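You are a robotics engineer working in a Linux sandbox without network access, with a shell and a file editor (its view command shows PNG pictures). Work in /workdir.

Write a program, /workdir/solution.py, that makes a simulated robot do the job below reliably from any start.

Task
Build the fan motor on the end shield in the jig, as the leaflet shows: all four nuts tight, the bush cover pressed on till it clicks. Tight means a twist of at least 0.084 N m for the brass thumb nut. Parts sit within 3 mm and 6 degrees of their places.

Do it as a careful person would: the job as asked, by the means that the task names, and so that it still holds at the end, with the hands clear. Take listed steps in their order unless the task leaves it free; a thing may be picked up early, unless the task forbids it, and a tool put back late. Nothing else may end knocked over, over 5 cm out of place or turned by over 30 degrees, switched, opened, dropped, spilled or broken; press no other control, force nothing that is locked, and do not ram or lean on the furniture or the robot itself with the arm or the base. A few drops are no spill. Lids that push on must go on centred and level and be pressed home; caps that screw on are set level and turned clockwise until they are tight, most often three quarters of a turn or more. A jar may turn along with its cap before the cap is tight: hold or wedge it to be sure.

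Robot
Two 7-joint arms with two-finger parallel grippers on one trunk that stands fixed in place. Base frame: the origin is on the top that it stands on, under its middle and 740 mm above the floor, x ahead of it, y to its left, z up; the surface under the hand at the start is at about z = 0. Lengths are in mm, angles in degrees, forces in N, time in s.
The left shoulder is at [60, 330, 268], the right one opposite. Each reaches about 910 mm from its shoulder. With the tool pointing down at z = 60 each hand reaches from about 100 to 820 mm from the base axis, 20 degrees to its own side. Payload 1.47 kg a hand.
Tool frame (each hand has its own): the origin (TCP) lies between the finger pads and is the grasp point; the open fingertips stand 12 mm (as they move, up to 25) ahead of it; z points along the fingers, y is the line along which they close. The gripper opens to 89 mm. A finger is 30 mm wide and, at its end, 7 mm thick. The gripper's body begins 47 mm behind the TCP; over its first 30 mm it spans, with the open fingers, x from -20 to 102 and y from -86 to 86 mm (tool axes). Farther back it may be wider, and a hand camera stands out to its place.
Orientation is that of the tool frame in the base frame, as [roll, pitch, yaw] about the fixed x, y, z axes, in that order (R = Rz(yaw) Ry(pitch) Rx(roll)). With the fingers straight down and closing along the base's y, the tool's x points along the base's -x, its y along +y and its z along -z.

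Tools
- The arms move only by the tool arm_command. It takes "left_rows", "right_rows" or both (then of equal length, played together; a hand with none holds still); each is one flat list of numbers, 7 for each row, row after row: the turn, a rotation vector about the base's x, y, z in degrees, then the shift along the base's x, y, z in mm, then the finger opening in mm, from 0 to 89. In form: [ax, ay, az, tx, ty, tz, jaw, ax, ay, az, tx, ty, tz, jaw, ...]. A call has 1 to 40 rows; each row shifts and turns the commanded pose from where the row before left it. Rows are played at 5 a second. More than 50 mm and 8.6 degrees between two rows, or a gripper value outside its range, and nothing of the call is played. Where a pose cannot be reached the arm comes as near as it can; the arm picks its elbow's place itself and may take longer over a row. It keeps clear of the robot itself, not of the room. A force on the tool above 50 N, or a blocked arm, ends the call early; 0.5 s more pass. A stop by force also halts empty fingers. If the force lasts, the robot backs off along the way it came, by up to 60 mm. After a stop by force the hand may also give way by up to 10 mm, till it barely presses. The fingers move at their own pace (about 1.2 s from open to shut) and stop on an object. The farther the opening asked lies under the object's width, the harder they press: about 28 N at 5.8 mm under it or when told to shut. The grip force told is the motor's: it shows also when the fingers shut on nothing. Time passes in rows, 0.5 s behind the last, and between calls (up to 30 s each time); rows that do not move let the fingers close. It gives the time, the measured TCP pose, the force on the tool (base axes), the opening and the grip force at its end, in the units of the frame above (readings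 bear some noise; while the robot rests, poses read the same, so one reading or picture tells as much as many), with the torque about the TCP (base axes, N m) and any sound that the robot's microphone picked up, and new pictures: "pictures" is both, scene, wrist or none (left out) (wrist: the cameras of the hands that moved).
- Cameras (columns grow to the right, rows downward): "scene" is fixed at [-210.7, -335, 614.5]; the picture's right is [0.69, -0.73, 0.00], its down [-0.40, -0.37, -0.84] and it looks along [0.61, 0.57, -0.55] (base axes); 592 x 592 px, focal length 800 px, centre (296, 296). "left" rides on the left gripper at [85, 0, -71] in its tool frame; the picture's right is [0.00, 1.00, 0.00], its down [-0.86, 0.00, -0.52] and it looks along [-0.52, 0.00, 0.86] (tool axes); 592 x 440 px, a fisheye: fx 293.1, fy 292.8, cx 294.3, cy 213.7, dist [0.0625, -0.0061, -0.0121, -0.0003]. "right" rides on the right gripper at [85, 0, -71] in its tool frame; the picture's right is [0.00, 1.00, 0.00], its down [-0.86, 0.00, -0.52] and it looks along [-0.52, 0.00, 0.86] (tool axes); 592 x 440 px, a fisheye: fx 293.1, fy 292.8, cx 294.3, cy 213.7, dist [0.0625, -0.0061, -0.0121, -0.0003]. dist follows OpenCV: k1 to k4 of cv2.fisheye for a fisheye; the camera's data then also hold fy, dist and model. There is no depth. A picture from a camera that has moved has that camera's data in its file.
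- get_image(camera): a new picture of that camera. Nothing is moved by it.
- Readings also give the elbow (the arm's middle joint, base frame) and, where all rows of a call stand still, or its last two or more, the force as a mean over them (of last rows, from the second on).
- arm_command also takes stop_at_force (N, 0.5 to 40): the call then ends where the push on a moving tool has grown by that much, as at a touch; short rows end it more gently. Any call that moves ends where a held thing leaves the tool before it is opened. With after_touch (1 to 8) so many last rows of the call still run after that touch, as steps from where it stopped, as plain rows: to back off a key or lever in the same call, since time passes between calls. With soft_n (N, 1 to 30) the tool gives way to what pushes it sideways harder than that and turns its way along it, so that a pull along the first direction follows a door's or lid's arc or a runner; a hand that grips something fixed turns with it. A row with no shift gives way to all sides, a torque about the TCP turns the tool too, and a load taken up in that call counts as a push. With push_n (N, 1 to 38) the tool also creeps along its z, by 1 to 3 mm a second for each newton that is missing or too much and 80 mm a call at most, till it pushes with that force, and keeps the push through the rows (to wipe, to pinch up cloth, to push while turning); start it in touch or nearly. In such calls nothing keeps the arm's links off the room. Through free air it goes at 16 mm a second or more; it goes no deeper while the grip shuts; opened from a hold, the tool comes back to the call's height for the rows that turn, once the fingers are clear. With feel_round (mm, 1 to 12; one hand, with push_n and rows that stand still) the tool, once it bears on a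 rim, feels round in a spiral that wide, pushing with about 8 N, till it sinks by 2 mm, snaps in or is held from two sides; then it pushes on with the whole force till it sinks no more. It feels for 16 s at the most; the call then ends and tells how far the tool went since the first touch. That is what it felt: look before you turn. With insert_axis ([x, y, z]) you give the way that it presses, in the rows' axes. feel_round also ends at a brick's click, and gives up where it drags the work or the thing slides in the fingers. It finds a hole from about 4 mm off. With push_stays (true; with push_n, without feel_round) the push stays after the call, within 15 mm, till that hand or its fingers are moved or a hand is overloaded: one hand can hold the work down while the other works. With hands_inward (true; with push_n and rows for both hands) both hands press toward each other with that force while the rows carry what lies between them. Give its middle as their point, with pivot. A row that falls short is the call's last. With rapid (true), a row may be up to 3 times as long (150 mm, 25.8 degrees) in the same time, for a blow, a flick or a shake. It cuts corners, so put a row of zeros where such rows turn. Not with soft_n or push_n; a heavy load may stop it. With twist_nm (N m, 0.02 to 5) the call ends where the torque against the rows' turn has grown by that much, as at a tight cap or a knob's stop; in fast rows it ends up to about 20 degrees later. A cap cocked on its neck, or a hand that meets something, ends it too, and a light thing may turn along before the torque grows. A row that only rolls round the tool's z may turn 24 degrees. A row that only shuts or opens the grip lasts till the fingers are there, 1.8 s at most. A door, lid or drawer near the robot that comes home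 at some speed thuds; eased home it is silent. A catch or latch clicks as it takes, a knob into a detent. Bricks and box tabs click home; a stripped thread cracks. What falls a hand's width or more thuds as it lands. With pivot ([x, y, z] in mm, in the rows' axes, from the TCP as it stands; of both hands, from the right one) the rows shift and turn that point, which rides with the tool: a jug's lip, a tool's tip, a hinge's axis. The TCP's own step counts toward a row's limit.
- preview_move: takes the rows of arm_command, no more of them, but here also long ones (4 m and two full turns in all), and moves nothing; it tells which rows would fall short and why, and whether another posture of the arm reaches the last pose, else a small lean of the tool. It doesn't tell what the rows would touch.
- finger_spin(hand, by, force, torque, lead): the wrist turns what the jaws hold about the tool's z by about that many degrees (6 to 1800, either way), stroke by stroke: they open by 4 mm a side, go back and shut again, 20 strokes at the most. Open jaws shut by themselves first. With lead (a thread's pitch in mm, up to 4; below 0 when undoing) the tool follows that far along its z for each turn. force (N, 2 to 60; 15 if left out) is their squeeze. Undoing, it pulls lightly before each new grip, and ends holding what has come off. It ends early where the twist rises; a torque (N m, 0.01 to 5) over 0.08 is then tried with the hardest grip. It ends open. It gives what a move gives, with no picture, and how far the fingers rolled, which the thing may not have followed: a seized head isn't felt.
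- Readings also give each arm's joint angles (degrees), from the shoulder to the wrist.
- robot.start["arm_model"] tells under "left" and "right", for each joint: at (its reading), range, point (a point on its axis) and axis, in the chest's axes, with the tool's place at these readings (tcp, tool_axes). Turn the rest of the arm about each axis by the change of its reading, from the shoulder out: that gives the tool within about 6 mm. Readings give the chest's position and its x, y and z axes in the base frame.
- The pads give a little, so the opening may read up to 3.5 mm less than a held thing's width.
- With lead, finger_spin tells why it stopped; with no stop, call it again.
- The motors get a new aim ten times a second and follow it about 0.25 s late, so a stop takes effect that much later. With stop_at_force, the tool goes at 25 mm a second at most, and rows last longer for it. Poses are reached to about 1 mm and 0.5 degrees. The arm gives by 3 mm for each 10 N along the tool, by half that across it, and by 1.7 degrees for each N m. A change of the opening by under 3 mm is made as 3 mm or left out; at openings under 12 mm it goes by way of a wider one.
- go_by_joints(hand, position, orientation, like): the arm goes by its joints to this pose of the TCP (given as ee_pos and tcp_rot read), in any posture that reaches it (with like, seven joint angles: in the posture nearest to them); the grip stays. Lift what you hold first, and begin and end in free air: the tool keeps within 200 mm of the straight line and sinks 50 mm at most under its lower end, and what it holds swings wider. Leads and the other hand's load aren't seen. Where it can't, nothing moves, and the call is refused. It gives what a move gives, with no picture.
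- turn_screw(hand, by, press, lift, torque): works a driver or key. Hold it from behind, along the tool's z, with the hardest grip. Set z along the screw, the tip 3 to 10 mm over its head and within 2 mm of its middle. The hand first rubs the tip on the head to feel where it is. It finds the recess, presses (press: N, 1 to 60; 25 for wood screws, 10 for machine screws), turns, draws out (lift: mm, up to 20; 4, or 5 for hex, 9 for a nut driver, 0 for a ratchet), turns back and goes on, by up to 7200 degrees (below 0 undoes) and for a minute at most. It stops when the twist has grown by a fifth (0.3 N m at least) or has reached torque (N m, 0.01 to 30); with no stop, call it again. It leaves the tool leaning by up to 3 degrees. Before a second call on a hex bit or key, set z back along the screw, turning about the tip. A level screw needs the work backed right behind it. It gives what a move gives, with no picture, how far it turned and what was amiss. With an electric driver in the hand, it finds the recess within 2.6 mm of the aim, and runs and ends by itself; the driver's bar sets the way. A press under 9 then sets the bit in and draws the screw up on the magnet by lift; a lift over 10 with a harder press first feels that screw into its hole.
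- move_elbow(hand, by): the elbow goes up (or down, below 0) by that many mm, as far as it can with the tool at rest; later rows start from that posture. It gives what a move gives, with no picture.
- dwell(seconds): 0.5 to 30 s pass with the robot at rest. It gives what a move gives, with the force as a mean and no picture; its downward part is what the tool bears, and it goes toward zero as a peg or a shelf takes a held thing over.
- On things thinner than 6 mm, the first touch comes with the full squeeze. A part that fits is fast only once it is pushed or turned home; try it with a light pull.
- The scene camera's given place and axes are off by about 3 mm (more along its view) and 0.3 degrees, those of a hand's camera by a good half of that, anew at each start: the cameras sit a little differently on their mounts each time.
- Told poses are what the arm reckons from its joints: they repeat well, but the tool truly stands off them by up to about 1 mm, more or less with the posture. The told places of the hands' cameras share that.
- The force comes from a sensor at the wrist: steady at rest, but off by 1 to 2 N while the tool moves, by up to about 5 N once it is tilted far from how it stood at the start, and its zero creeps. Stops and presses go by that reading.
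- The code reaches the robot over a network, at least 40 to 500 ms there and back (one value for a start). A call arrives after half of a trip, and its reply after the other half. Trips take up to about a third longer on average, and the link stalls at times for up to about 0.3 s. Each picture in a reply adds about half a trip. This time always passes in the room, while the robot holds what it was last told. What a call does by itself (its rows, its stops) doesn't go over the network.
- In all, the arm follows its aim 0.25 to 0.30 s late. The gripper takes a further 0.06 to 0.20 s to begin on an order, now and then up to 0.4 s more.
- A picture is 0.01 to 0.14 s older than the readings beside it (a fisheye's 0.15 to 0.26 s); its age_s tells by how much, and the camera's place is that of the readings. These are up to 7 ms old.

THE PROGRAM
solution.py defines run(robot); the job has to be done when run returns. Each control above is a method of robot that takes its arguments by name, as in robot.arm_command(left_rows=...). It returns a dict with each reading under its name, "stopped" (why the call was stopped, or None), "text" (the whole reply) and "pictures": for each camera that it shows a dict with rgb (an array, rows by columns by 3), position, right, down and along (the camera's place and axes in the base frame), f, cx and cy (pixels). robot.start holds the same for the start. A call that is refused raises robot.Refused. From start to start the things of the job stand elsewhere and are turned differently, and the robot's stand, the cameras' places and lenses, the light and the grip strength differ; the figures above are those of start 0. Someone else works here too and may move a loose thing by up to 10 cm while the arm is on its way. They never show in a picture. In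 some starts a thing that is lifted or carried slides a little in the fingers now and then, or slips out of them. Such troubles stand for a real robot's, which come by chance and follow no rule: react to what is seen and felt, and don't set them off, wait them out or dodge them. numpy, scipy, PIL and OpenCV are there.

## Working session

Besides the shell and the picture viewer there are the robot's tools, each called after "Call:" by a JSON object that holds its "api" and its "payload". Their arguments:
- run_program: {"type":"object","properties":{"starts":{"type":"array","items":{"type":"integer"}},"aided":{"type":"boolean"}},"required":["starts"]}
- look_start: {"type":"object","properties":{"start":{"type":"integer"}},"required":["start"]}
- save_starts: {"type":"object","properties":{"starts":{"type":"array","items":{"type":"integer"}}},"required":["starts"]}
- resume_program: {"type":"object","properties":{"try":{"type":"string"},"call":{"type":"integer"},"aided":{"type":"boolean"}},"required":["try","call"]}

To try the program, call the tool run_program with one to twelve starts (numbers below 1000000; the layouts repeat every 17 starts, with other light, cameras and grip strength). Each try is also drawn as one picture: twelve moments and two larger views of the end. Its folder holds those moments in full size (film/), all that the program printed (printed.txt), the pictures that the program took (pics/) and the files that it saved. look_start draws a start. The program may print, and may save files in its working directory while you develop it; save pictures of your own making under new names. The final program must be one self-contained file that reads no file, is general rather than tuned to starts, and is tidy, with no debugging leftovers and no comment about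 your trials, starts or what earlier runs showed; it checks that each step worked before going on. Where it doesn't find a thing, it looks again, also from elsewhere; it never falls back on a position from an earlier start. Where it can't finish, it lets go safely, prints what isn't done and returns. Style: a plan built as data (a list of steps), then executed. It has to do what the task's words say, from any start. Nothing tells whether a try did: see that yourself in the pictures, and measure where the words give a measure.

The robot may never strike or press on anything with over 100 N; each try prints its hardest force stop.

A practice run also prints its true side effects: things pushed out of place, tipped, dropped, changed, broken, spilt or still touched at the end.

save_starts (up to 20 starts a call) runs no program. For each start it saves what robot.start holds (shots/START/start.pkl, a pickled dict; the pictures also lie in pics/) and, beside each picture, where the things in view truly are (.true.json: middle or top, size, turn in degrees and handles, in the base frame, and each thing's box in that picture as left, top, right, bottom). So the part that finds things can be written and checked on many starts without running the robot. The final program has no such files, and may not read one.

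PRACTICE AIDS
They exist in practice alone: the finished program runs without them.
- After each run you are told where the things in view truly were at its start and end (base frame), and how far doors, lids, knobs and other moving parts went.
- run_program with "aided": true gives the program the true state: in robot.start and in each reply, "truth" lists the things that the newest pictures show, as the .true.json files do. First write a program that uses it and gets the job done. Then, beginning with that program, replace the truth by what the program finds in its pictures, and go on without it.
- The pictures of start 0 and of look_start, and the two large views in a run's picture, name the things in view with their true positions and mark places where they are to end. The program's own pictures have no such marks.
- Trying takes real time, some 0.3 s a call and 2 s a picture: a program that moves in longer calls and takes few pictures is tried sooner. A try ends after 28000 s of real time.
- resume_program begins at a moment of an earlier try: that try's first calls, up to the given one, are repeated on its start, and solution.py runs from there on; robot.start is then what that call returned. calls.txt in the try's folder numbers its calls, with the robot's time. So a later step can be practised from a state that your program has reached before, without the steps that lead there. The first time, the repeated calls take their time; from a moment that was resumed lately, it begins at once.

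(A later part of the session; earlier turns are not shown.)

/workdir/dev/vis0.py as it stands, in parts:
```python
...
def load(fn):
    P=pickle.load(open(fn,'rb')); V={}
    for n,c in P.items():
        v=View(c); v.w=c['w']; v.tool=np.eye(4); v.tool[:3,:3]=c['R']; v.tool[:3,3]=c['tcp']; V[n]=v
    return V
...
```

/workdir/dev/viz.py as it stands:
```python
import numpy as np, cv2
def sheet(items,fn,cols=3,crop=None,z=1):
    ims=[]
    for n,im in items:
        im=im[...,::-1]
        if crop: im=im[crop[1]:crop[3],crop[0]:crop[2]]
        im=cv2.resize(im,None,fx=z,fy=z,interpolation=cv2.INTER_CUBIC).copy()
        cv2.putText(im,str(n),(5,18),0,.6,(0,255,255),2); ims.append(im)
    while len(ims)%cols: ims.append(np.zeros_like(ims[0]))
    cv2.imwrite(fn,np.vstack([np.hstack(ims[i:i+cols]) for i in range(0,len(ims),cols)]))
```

View /workdir/dev/a.png

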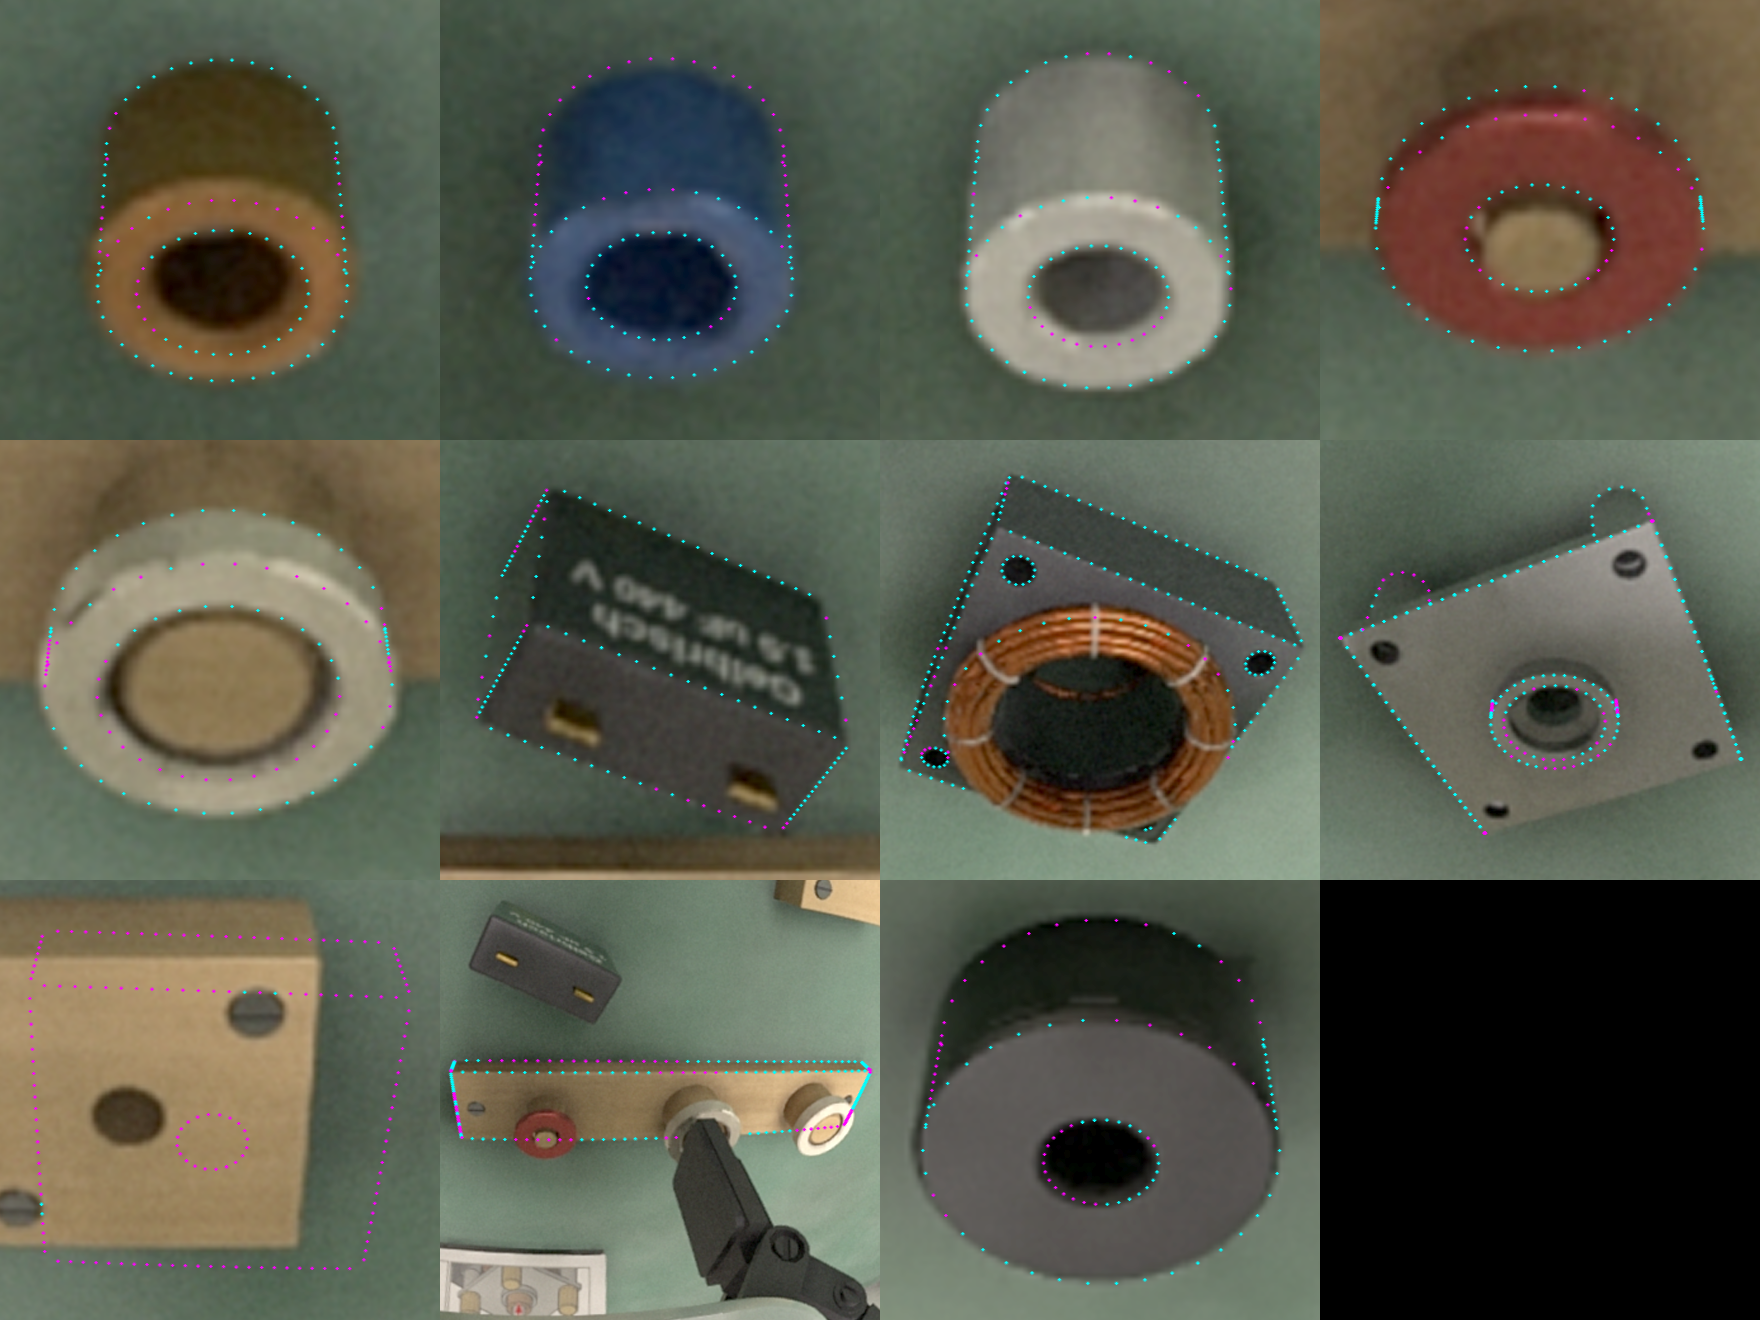

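```bash
cd /workdir; cat > dev/lib1.py <<'E'
LOG=open('log.txt','w')
def log(*a): print(*a,file=LOG,flush=True)
DOWN=np.diag([-1.,1,-1])
def RZ(a): return Rot.from_euler('z',a,degrees=True).as_matrix()
def RY(a): return Rot.from_euler('y',a,degrees=True).as_matrix()
def RX(a): return Rot.from_euler('x',a,degrees=True).as_matrix()
def tip(w): return 12+np.sqrt(55**2-(w/2-9)**2)-42.04
P={}
class Arm:
    def __init__(s,robot,hand):
        s.r=robot; s.h=hand; s.read(robot.start); s.jaw=min(88.,s.w); s.sync()
    def sync(s): s.cp=s.p.copy(); s.cR=s.R.copy()
    def read(s,o):
        s.o=o; s.p=np.array(o[s.h+'_ee_pos']); s.R=Rot.from_euler('xyz',o[s.h+'_tcp_rot'],degrees=True).as_matrix()
        s.F=np.array(o[s.h+'_contact_force']); s.w=o[s.h+'_width']
    def extra(s,o):
        return [l for l in o['text'].split('\n') if not l.startswith(('left_','right_','chest','clock','left joints','right joints','truth'))]
    def go(s,p=None,R=None,jaw=None,step=45,ang=8,still=0,q=False,**kw):
        p=s.cp if p is None else np.array(p,float); R=s.cR if R is None else R
        if jaw is not None: s.jaw=jaw
        rv=Rot.from_matrix(R@s.cR.T).as_rotvec(degrees=True); d=p-s.cp
        n=int(max(1,np.ceil(np.linalg.norm(d)/step),np.ceil(np.linalg.norm(rv)/ang))); n=min(n,40-still)
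        rows=[float(x) for x in list(rv/n)+list(d/n)+[s.jaw]]*n+[0,0,0,0,0,0,float(s.jaw)]*still
        o=s.r.arm_command(**{s.h+'_rows':rows},**kw); s.read(o); s.cp=p.copy(); s.cR=R.copy()
        e=np.degrees(Rot.from_matrix(R@s.R.T).magnitude()); bad=o['stopped'] or np.linalg.norm(p-s.p)>2 or e>1
        if bad or not q: log(s.h[0],o['clock'],np.round(p,1),'err',np.round(s.p-p,1),round(e,1),'F',s.F,'w',s.w,o[s.h+'_finger_force'],s.extra(o))
        if bad: s.sync()
        return o
    def yaw(s): return (np.degrees(np.arctan2(-s.cR[1,0],-s.cR[0,0])))%360-360
    def travel(s,p,yaw,z=190,tilt=0,jaw=None):
        s.go([*s.cp[:2],max(z,s.cp[2])],q=True); y0=s.yaw()
        if y0<-359: y0=0
        if abs(yaw-y0)>120: s.go((s.cp+[*p[:2],z])/2,RZ((yaw+y0)/2)@DOWN,q=True)
        s.go([*p[:2],z],RZ(yaw)@RY(tilt)@DOWN,jaw=jaw,q=True); s.go(p,q=True)
    def snap(s,n):
        o=s.go(still=2,q=True,pictures='wrist'); c=o['pictures'][s.h]; c['tcp']=s.p.copy(); c['R']=s.R.copy(); c['w']=s.w; c['truth']=o.get('truth'); P[n]=c
        pickle.dump(P,open('P.pkl','wb')); return c
    def truth(s,name):
        o=s.r.get_image(camera='scene')
        for t in o.get('truth',[]):
            if name in t['name']: log('   T',t['name'],t['centre'],t['yaw'],t['tilt'],t['foot_top_z'])
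    def call(s,name,**kw):
        o=getattr(s.r,name)(**kw); s.read(o); s.sync(); log(name,kw,o['clock'],s.p,o[s.h+'_tcp_rot'],'F',s.F,o[s.h+'_moment'],'w',s.w,s.extra(o)); return o
def tr(c,name):
    for t in c['truth'] or []:
        if name in t['name']: log('   T',t['name'],t['centre'],t['yaw'],t['tilt'],t['foot_top_z'])
J=np.array([300.0,264.1,0])
def pick(A,n,p,w,ztip,yaw,open_=None,squeeze=0):
    o=open_ or w+12
    A.travel([*p,ztip+tip(w)+45],yaw,jaw=o); A.snap(n+'_a'); A.go([*p,ztip+tip(w)],step=10,stop_at_force=6); A.snap(n+'_b')
    A.go(jaw=squeeze); A.go(A.cp+[0,0,35]); A.snap(n+'_c')
def put(A,n,name,p,w,ztip0,ztip1,yaw,force=5,open_=None):
    A.travel([*p,max(ztip0+tip(w)+4,0)+30],yaw); A.snap(n+'_d'); A.go([*p,ztip0+tip(w)+3],step=10,stop_at_force=4); A.snap(n+'_e')
    o=A.go([*p,ztip1+tip(w)],step=1.5,stop_at_force=force); log('   tip z',A.p[2]-tip(w),'wanted',ztip1)
    tr(A.snap(n+'_f'),name)
    A.go(jaw=open_ or w+8); A.go([*A.cp[:2],175],step=15); tr(A.snap(n+'_g'),name)
E
cat > dev/e5.py <<'E'
def run(robot):
    L=Arm(robot,'left'); R=Arm(robot,'right')
    R.go([300,-300,300],RZ(-90)@DOWN)
    L.go([380,350,250],RZ(-20)@DOWN)
    for p,yaw in (([480,390],-90),([280,480],-180)):
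        L.travel([*p,30],yaw,jaw=18); L.go([*p,20],step=.5,stop_at_force=3); log('table',L.p[2]-tip(18))
    L.travel([262,264,60],-180,jaw=0); L.go([262,264,40],step=.5,stop_at_force=3); log('red',L.p[2]-tip(0))
    pick(L,'cap',(361.7,428.9),15,15,-116.4)
    put(L,'cap','capac',(346,264.1),15,33+15,19+15,-90)
    pick(L,'bush',(480.7,313.1),16,6.5,-90)
    put(L,'bush','bush',J[:2],16,26+6.5,19+6.5,-180)
    pick(L,'felt',(419.7,484),27,19.5,-90)
    put(L,'felt','felt',J[:2],27,35,24,-180,open_=32)
    pick(L,'stator',(294.6,611.1),58,14,-144.1,open_=72)
    put(L,'stator','stator',J[:2],58,95+14-7,37+14-7,-180,force=8)
E
cat dev/base.py dev/lib1.py dev/e5.py > solution.py
```

```text
(no output)
```

Call:
{"api": "run_program", "payload": {"starts": [0], "aided": true}}

```text
start 0: the program ran to its end; ended at 200 s after 94 calls; force stops 0; side effects: none; picture: runs/006_start0/film.png
truly, at the start (base frame, mm): bronze bush middle [481.0, 313.0, 7.0], turned 42.0 degrees; felt oil ring middle [420.0, 539.0, 23.0], turned -90.0 degrees; bronze bush middle [218.0, 439.0, 7.0], turned -13.0 degrees; felt oil ring middle [420.0, 484.0, 23.0], turned -90.0 degrees; wound stator middle [295.0, 611.0, 21.0], turned -144.0 degrees; cage rotor middle [201.0, 354.0, 50.0], turned -20.0 degrees; blue spacer middle [472.0, 206.0, 6.0], turned 69.0 degrees; red fibre washer middle [420.0, 429.0, 22.0], turned -90.0 degrees; front end shield middle [356.0, 47.0, 13.0], turned 53.0 degrees; white shaft collar middle [365.0, 139.0, 8.0], turned 116.0 degrees; box capacitor middle [362.0, 429.0, 16.0], turned -116.0 degrees; brass thumb nut middle [435.0, -57.0, 7.0], turned 103.0 degrees; brass thumb nut middle [231.0, -35.0, 7.0], turned 96.0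 degrees; brass thumb nut middle [286.0, 140.0, 7.0], turned 2.0 degrees; brass thumb nut middle [83.0, 137.0, 7.0], turned -33.0 degrees; black bush cover middle [174.0, 169.0, 8.0], turned -139.0 degrees
truly, at the end (base frame, mm): bronze bush middle [300.0, 264.0, 33.0], turned -47.0 degrees; felt oil ring middle [420.0, 539.0, 23.0], turned -90.0 degrees; bronze bush middle [218.0, 439.0, 7.0], turned -13.0 degrees; felt oil ring middle [300.0, 265.0, 38.0], turned -179.0 degrees; wound stator middle [300.0, 265.0, 52.0], turned 180.0 degrees; cage rotor middle [201.0, 354.0, 50.0], turned -20.0 degrees; blue spacer middle [472.0, 206.0, 6.0], turned 69.0 degrees; red fibre washer middle [420.0, 429.0, 22.0], turned -90.0 degrees; front end shield middle [356.0, 47.0, 13.0], turned 53.0 degrees; white shaft collar middle [365.0, 139.0, 8.0], turned 116.0 degrees; box capacitor middle [346.0, 264.0, 40.0], turned -90.0 degrees; brass thumb nut middle [435.0, -57.0, 7.0], turned 103.0 degrees; brass thumb nut middle [231.0, -35.0, 7.0], turned 96.0 degrees; brass thumb nut middle [286.0, 140.0, 7.0], turned 2.0 degrees; brass thumb nut middle [83.0, 137.0, 7.0], turned -33.0 degrees; black bush cover middle [174.0, 169.0, 8.0], turned -139.0 degrees
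```

```bash
cd /workdir; D=$(ls -d runs/* | tail -1); echo $D; cut -c1-260 $D/log.txt; tail -1 $D/calls.txt
```

```text
runs/006_start0
r 3.3 [ 300. -300.  300.] err [-0.5 -0.3 -0.7] 0.3 F [ 0.1 -0.1  0. ] w 88.8 0.0 []
l 5.2 [380. 350. 250.] err [-0.4 -0.5 -0.6] 0.2 F [-0.1  0.2  0.3] w 88.8 0.2 []
l 14.0 [480. 390.  20.] err [ 0.3 -0.1  5.3] 0.4 F [-0.3  0.1  0.3] w 18.5 0.9 ["stopped in row 10 (left hand): the force on the tool changed by as much as was asked; the commanded pose now lies on the row's line, as far along as the tool got"]
table 0.33999999999999986
l 24.4 [280. 480.  20.] err [-0.4 -0.1  5.4] 0.4 F [0.1 0.1 0.6] w 18.5 0.0 ["stopped in row 12 (left hand): the force on the tool changed by as much as was asked; the commanded pose now lies on the row's line, as far along as the tool got"]
table 0.4399999999999977
l 34.4 [262. 264.  40.] err [ 0.3 -0.3 12.4] 0.2 F [-0.4  0.1  0.5] w 0.0 19.6 ["stopped in row 17 (left hand): the force on the tool changed by as much as was asked; the commanded pose now lies on the row's line, as far along as the tool got"]
red 28.181360134997846
l 45.2 [361.7 428.9  39.9] err [-0.2 -0.3 -0.4] 0.4 F [ 0.   0.1 -0.1] w 26.8 0.0 []
l 48.7 [361.7 428.9  39.9] err [-0.1 -0.3 -0.2] 0.3 F [ 0.   0.2 -0.1] w 15.2 28.0 []
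l 49.9 [361.7 428.9  74.9] err [-0.4 -0.5  0.4] 0.3 F [0.3 0.3 0.2] w 15.2 27.6 []
l 60.7 [346.  264.1  75.9] err [-0.5 -0.1  0.4] 0.1 F [ 0.2  0.4 -0.2] w 14.8 28.0 []
l 65.7 [346.  264.1  58.9] err [ 0.  -0.6  5. ] 0.1 F [0.2 0.3 0.5] w 14.8 28.2 ["stopped in row 11 (left hand): the force on the tool changed by as much as was asked; the commanded pose now lies on the row's line, as far along as the tool got"]
   tip z 38.96045835040093 wanted 34
   T box capacitor [346.0, 264.0, 40.0] -90.0 0 [24.0, 55.0]
l 69.5 [346.  263.5  63.9] err [-0.5  0.6 -0.1] 0.0 F [0.3 0.2 0.1] w 22.8 0.1 []
l 72.1 [346.  263.5 175. ] err [-0.5  0.3 -0.2] 0.1 F [ 0.   0.1 -0.3] w 22.8 0.1 []
   T box capacitor [346.0, 264.0, 40.0] -90.0 0 [24.0, 55.0]
l 83.3 [480.7 313.1  31.5] err [-0.5  0.3 -0.2] 0.1 F [ 0.   0.1 -0.2] w 27.9 0.0 []
l 87.0 [480.7 313.1  31.5] err [-0.5  0.3  0. ] 0.1 F [ 0.   0.1 -0.2] w 15.6 27.6 []
l 88.1 [480.7 313.1  66.5] err [-0.6  0.3 -0.2] 0.0 F [ 0.   0.2 -0.5] w 15.6 27.7 []
l 100.7 [300.  264.1  60.5] err [-1.  -0.1 -0.4] 0.3 F [ 0.2  0.1 -0.3] w 15.6 27.8 []
l 104.3 [300.  264.1  50.5] err [-0.3 -0.4  8.8] 0.3 F [0.4 0.1 0.4] w 15.6 28.1 ["stopped in row 4 (left hand): the force on the tool changed by as much as was asked; the commanded pose now lies on the row's line, as far along as the tool got"]
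   tip z 34.349091660529915 wanted 25.5
   T bronze bush [299.0, 264.0, 34.0] -47.0 0 [27.0, 41.0]
   T bronze bush [218.0, 439.0, 7.0] -13.0 0 [0.0, 13.0]
   T black bush cover [174.0, 169.0, 8.0] -139.0 0 [0.0, 17.0]
l 107.5 [299.7 263.7  59.3] err [-0.1  0.   0. ] 0.0 F [0.3 0.1 0. ] w 23.7 0.0 []
l 110.1 [299.7 263.7 175. ] err [-0.6  0.1  0.4] 0.1 F [ 0.   0.1 -0.4] w 23.7 0.2 []
   T bronze bush [299.0, 264.0, 34.0] -47.0 0 [27.0, 41.0]
   T bronze bush [218.0, 439.0, 7.0] -13.0 0 [0.0, 13.0]
   T black bush cover [174.0, 169.0, 8.0] -139.0 0 [0.0, 17.0]
l 122.8 [419.7 484.   44.3] err [-0.3  0.7 -0.1] 0.5 F [0.2 0.2 0. ] w 38.7 0.0 []
l 126.3 [419.7 484.   44.3] err [0.2 0.6 0.3] 0.2 F [ 2.1 -0.2  0.8] w 24.1 28.0 []
l 127.6 [419.7 484.   79.3] err [-0.5  0.8  0.3] 0.3 F [-0.1  0.3 -0.2] w 20.0 27.7 []
l 140.3 [300.  264.1  62.8] err [-0.4  0.9  4.1] 0.3 F [ 0.1  0.3 -0.1] w 20.0 27.8 ["stopped in row 4 (left hand): the force on the tool changed by as much as was asked; the commanded pose now lies on the row's line, as far along as the tool got"]
l 143.7 [300.  264.1  48.8] err [ 0.   0.8 17.6] 0.1 F [ 0.2  0.1 -0.3] w 20.0 28.0 ["stopped in row 3 (left hand): the force on the tool changed by as much as was asked; the commanded pose now lies on the row's line, as far along as the tool got"]
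   tip z 41.624400030648225 wanted 24
   T felt oil ring [420.0, 539.0, 23.0] -90.0 0 [20.0, 26.0]
   T felt oil ring [300.0, 265.0, 42.0] 179.0 2 [39.0, 46.0]
l 147.2 [300.  264.9  66.4] err [-0.8  0.8  0.3] 0.1 F [ 0.   0.1 -0.4] w 32.0 0.1 []
l 149.9 [300.  264.9 175. ] err [-0.7  0.3  1. ] 0.0 F [ 0.3  0.1 -0.4] w 32.0 0.0 []
   T felt oil ring [420.0, 539.0, 23.0] -90.0 0 [20.0, 26.0]
   T felt oil ring [300.0, 265.0, 38.0] -178.0 29 [29.0, 47.0]
l 162.5 [294.6 611.1  35.2] err [-1.  -0.4  0.6] 0.4 F [0.2 0.  0.4] w 72.0 0.2 []
l 167.5 [294.6 611.1  35.2] err [-0.6 -0.3  0.8] 0.4 F [-0.7 -0.8 -0.2] w 58.0 28.1 []
l 168.8 [294.6 611.1  70.2] err [-0.9  0.3  0.6] 0.4 F [ 0.3  0.1 -4.8] w 58.0 27.7 []
l 180.1 [300.  264.1 126.2] err [-0.6  0.5  0.2] 0.5 F [ 0.   0.1 -4.2] w 58.0 27.1 []
l 190.9 [300.  264.1  65.2] err [-0.4  0.3  2.6] 0.5 F [-0.8  0.5  0. ] w 58.0 27.3 []
   tip z 46.605246170202 wanted 44
   T wound stator [301.0, 264.0, 52.0] 180.0 0 [32.0, 73.0]
l 194.8 [299.6 264.4  67.8] err [0.  0.  0.2] 0.1 F [ 0.2  0.2 -0.3] w 65.7 0.0 []
l 197.5 [299.6 264.4 175. ] err [-0.3  0.3 -1.7] 0.1 F [ 0.2  0.2 -0.3] w 65.7 0.1 []
   T wound stator [300.0, 265.0, 52.0] 180.0 0 [32.0, 73.0]
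94 199.0 s arm_command
```

```bash
cd /workdir; python3 - <<'E'
import sys; sys.path.insert(0,'dev')
from base import *
from viz import *
P=pickle.load(open('runs/006_start0/P.pkl','rb'))
sheet([(p+'_'+k,P[p+'_'+k]['rgb']) for p in ('cap','bush','felt','stator') for k in 'cdefg'],'dev/a.png',5,(205,130,385,330),2)
E
```

```text
(no output)
```

View /workdir/dev/a.png

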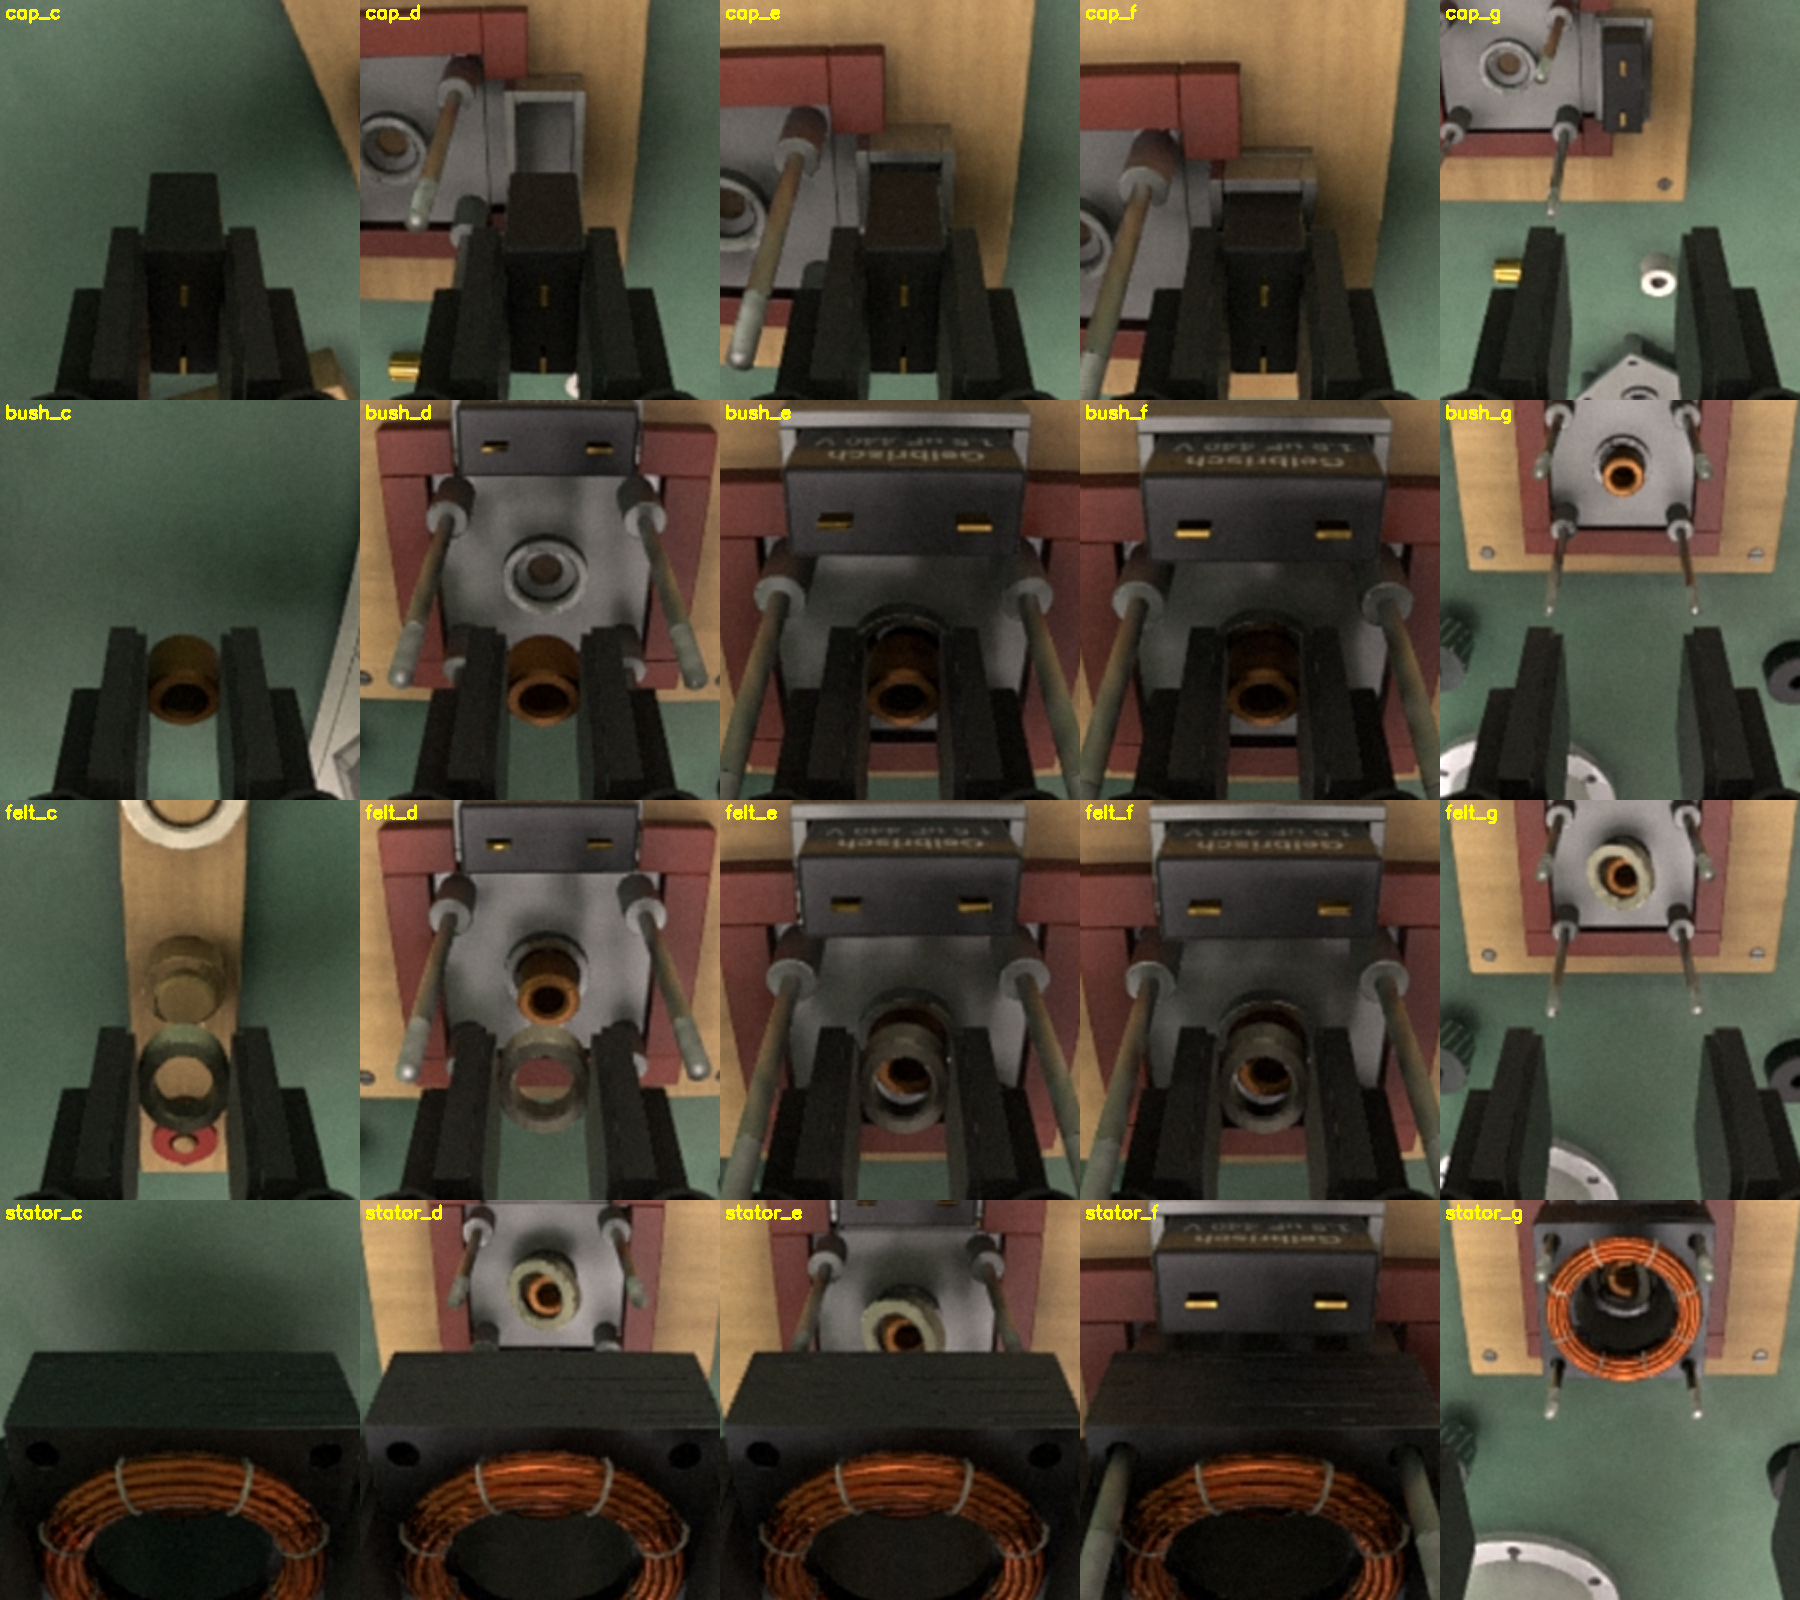

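```bash
cd /workdir; ls; ls dev runs shots | head -80; cat dev/base.py; cat dev/lib1.py; cat dev/e5.py
```

```text
dev
pics
runs
shots
solution.py
start0
dev:
a.png
b.png
base.py
c.png
calL0.pkl
e1.py
e2.py
e3.py
e4.py
e5.py
leaf0.png
leaf1.png
leaf2.png
lib0.py
lib1.py
m1.py
m2.py
m3.py
sc0.png
sc1.png
sc2.png
vis0.py
viz.py

runs:
002_start0
003_start0
004_start3
005_start0
006_start0

shots:
0
1
10
11
12
13
14
15
16
2
3
4
5
6
7
8
9
import numpy as np, cv2, pickle
from scipy.spatial.transform import Rotation as Rot
def unit(v):
    v=np.asarray(v,float); return v/np.linalg.norm(v)
def cam_R(c): return np.array([c['right'],c['down'],c['along']],float)
def project(c,P):
    P=np.asarray(P,float); q=(P-np.asarray(c['position']))@cam_R(c).T
    if 'dist' in c:
        r=np.hypot(q[...,0],q[...,1]); th=np.arctan2(r,q[...,2]); k=c['dist']; t2=th*th
        s=th*(1+t2*(k[0]+t2*(k[1]+t2*(k[2]+t2*k[3]))))/np.maximum(r,1e-9)
        return np.stack([c['cx']+c['f']*q[...,0]*s,c['cy']+c['fy']*q[...,1]*s],-1)
    return np.stack([c['cx']+c['f']*q[...,0]/q[...,2],c['cy']+c['f']*q[...,1]/q[...,2]],-1)
def rays(c,uv):
    uv=np.asarray(uv,float); x=(uv[...,0]-c['cx'])/c['f']; y=(uv[...,1]-c['cy'])/c.get('fy',c['f'])
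    if 'dist' in c:
        k=c['dist']; rd=np.hypot(x,y); th=rd.copy()
        for _ in range(12):
            t2=th*th; th=rd/(1+t2*(k[0]+t2*(k[1]+t2*(k[2]+t2*k[3]))))
        s=np.sin(th)/np.maximum(rd,1e-9); d=np.stack([x*s,y*s,np.cos(th)],-1)
    else: d=np.stack([x,y,np.ones_like(x)],-1)
    return d@cam_R(c)
def onplane(c,uv,z=0):
    d=rays(c,uv); p=np.asarray(c['position']); return p+d*((z-p[2])/d[...,2])[...,None]
LOG=open('log.txt','w')
def log(*a): print(*a,file=LOG,flush=True)
DOWN=np.diag([-1.,1,-1])
def RZ(a): return Rot.from_euler('z',a,degrees=True).as_matrix()
def RY(a): return Rot.from_euler('y',a,degrees=True).as_matrix()
def RX(a): return Rot.from_euler('x',a,degrees=True).as_matrix()
def tip(w): return 12+np.sqrt(55**2-(w/2-9)**2)-42.04
P={}
class Arm:
    def __init__(s,robot,hand):
        s.r=robot; s.h=hand; s.read(robot.start); s.jaw=min(88.,s.w); s.sync()
    def sync(s): s.cp=s.p.copy(); s.cR=s.R.copy()
    def read(s,o):
        s.o=o; s.p=np.array(o[s.h+'_ee_pos']); s.R=Rot.from_euler('xyz',o[s.h+'_tcp_rot'],degrees=True).as_matrix()
        s.F=np.array(o[s.h+'_contact_force']); s.w=o[s.h+'_width']
    def extra(s,o):
        return [l for l in o['text'].split('\n') if not l.startswith(('left_','right_','chest','clock','left joints','right joints','truth'))]
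    def go(s,p=None,R=None,jaw=None,step=45,ang=8,still=0,q=False,**kw):
        p=s.cp if p is None else np.array(p,float); R=s.cR if R is None else R
        if jaw is not None: s.jaw=jaw
        rv=Rot.from_matrix(R@s.cR.T).as_rotvec(degrees=True); d=p-s.cp
        n=int(max(1,np.ceil(np.linalg.norm(d)/step),np.ceil(np.linalg.norm(rv)/ang))); n=min(n,40-still)
        rows=[float(x) for x in list(rv/n)+list(d/n)+[s.jaw]]*n+[0,0,0,0,0,0,float(s.jaw)]*still
        o=s.r.arm_command(**{s.h+'_rows':rows},**kw); s.read(o); s.cp=p.copy(); s.cR=R.copy()
        e=np.degrees(Rot.from_matrix(R@s.R.T).magnitude()); bad=o['stopped'] or np.linalg.norm(p-s.p)>2 or e>1
        if bad or not q: log(s.h[0],o['clock'],np.round(p,1),'err',np.round(s.p-p,1),round(e,1),'F',s.F,'w',s.w,o[s.h+'_finger_force'],s.extra(o))
        if bad: s.sync()
        return o
    def yaw(s): return (np.degrees(np.arctan2(-s.cR[1,0],-s.cR[0,0])))%360-360
    def travel(s,p,yaw,z=190,tilt=0,jaw=None):
        s.go([*s.cp[:2],max(z,s.cp[2])],q=True); y0=s.yaw()
        if y0<-359: y0=0
        if abs(yaw-y0)>120: s.go((s.cp+[*p[:2],z])/2,RZ((yaw+y0)/2)@DOWN,q=True)
        s.go([*p[:2],z],RZ(yaw)@RY(tilt)@DOWN,jaw=jaw,q=True); s.go(p,q=True)
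    def snap(s,n):
        o=s.go(still=2,q=True,pictures='wrist'); c=o['pictures'][s.h]; c['tcp']=s.p.copy(); c['R']=s.R.copy(); c['w']=s.w; c['truth']=o.get('truth'); P[n]=c
        pickle.dump(P,open('P.pkl','wb')); return c
    def truth(s,name):
        o=s.r.get_image(camera='scene')
        for t in o.get('truth',[]):
            if name in t['name']: log('   T',t['name'],t['centre'],t['yaw'],t['tilt'],t['foot_top_z'])
    def call(s,name,**kw):
        o=getattr(s.r,name)(**kw); s.read(o); s.sync(); log(name,kw,o['clock'],s.p,o[s.h+'_tcp_rot'],'F',s.F,o[s.h+'_moment'],'w',s.w,s.extra(o)); return o
def tr(c,name):
    for t in c['truth'] or []:
        if name in t['name']: log('   T',t['name'],t['centre'],t['yaw'],t['tilt'],t['foot_top_z'])
J=np.array([300.0,264.1,0])
def pick(A,n,p,w,ztip,yaw,open_=None,squeeze=0):
    o=open_ or w+12
    A.travel([*p,ztip+tip(w)+45],yaw,jaw=o); A.snap(n+'_a'); A.go([*p,ztip+tip(w)],step=10,stop_at_force=6); A.snap(n+'_b')
    A.go(jaw=squeeze); A.go(A.cp+[0,0,35]); A.snap(n+'_c')
def put(A,n,name,p,w,ztip0,ztip1,yaw,force=5,open_=None):
    A.travel([*p,max(ztip0+tip(w)+4,0)+30],yaw); A.snap(n+'_d'); A.go([*p,ztip0+tip(w)+3],step=10,stop_at_force=4); A.snap(n+'_e')
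    o=A.go([*p,ztip1+tip(w)],step=1.5,stop_at_force=force); log('   tip z',A.p[2]-tip(w),'wanted',ztip1)
    tr(A.snap(n+'_f'),name)
    A.go(jaw=open_ or w+8); A.go([*A.cp[:2],175],step=15); tr(A.snap(n+'_g'),name)
def run(robot):
    L=Arm(robot,'left'); R=Arm(robot,'right')
    R.go([300,-300,300],RZ(-90)@DOWN)
    L.go([380,350,250],RZ(-20)@DOWN)
    for p,yaw in (([480,390],-90),([280,480],-180)):
        L.travel([*p,30],yaw,jaw=18); L.go([*p,20],step=.5,stop_at_force=3); log('table',L.p[2]-tip(18))
    L.travel([262,264,60],-180,jaw=0); L.go([262,264,40],step=.5,stop_at_force=3); log('red',L.p[2]-tip(0))
    pick(L,'cap',(361.7,428.9),15,15,-116.4)
    put(L,'cap','capac',(346,264.1),15,33+15,19+15,-90)
    pick(L,'bush',(480.7,313.1),16,6.5,-90)
    put(L,'bush','bush',J[:2],16,26+6.5,19+6.5,-180)
    pick(L,'felt',(419.7,484),27,19.5,-90)
    put(L,'felt','felt',J[:2],27,35,24,-180,open_=32)
    pick(L,'stator',(294.6,611.1),58,14,-144.1,open_=72)
    put(L,'stator','stator',J[:2],58,95+14-7,37+14-7,-180,force=8)
```

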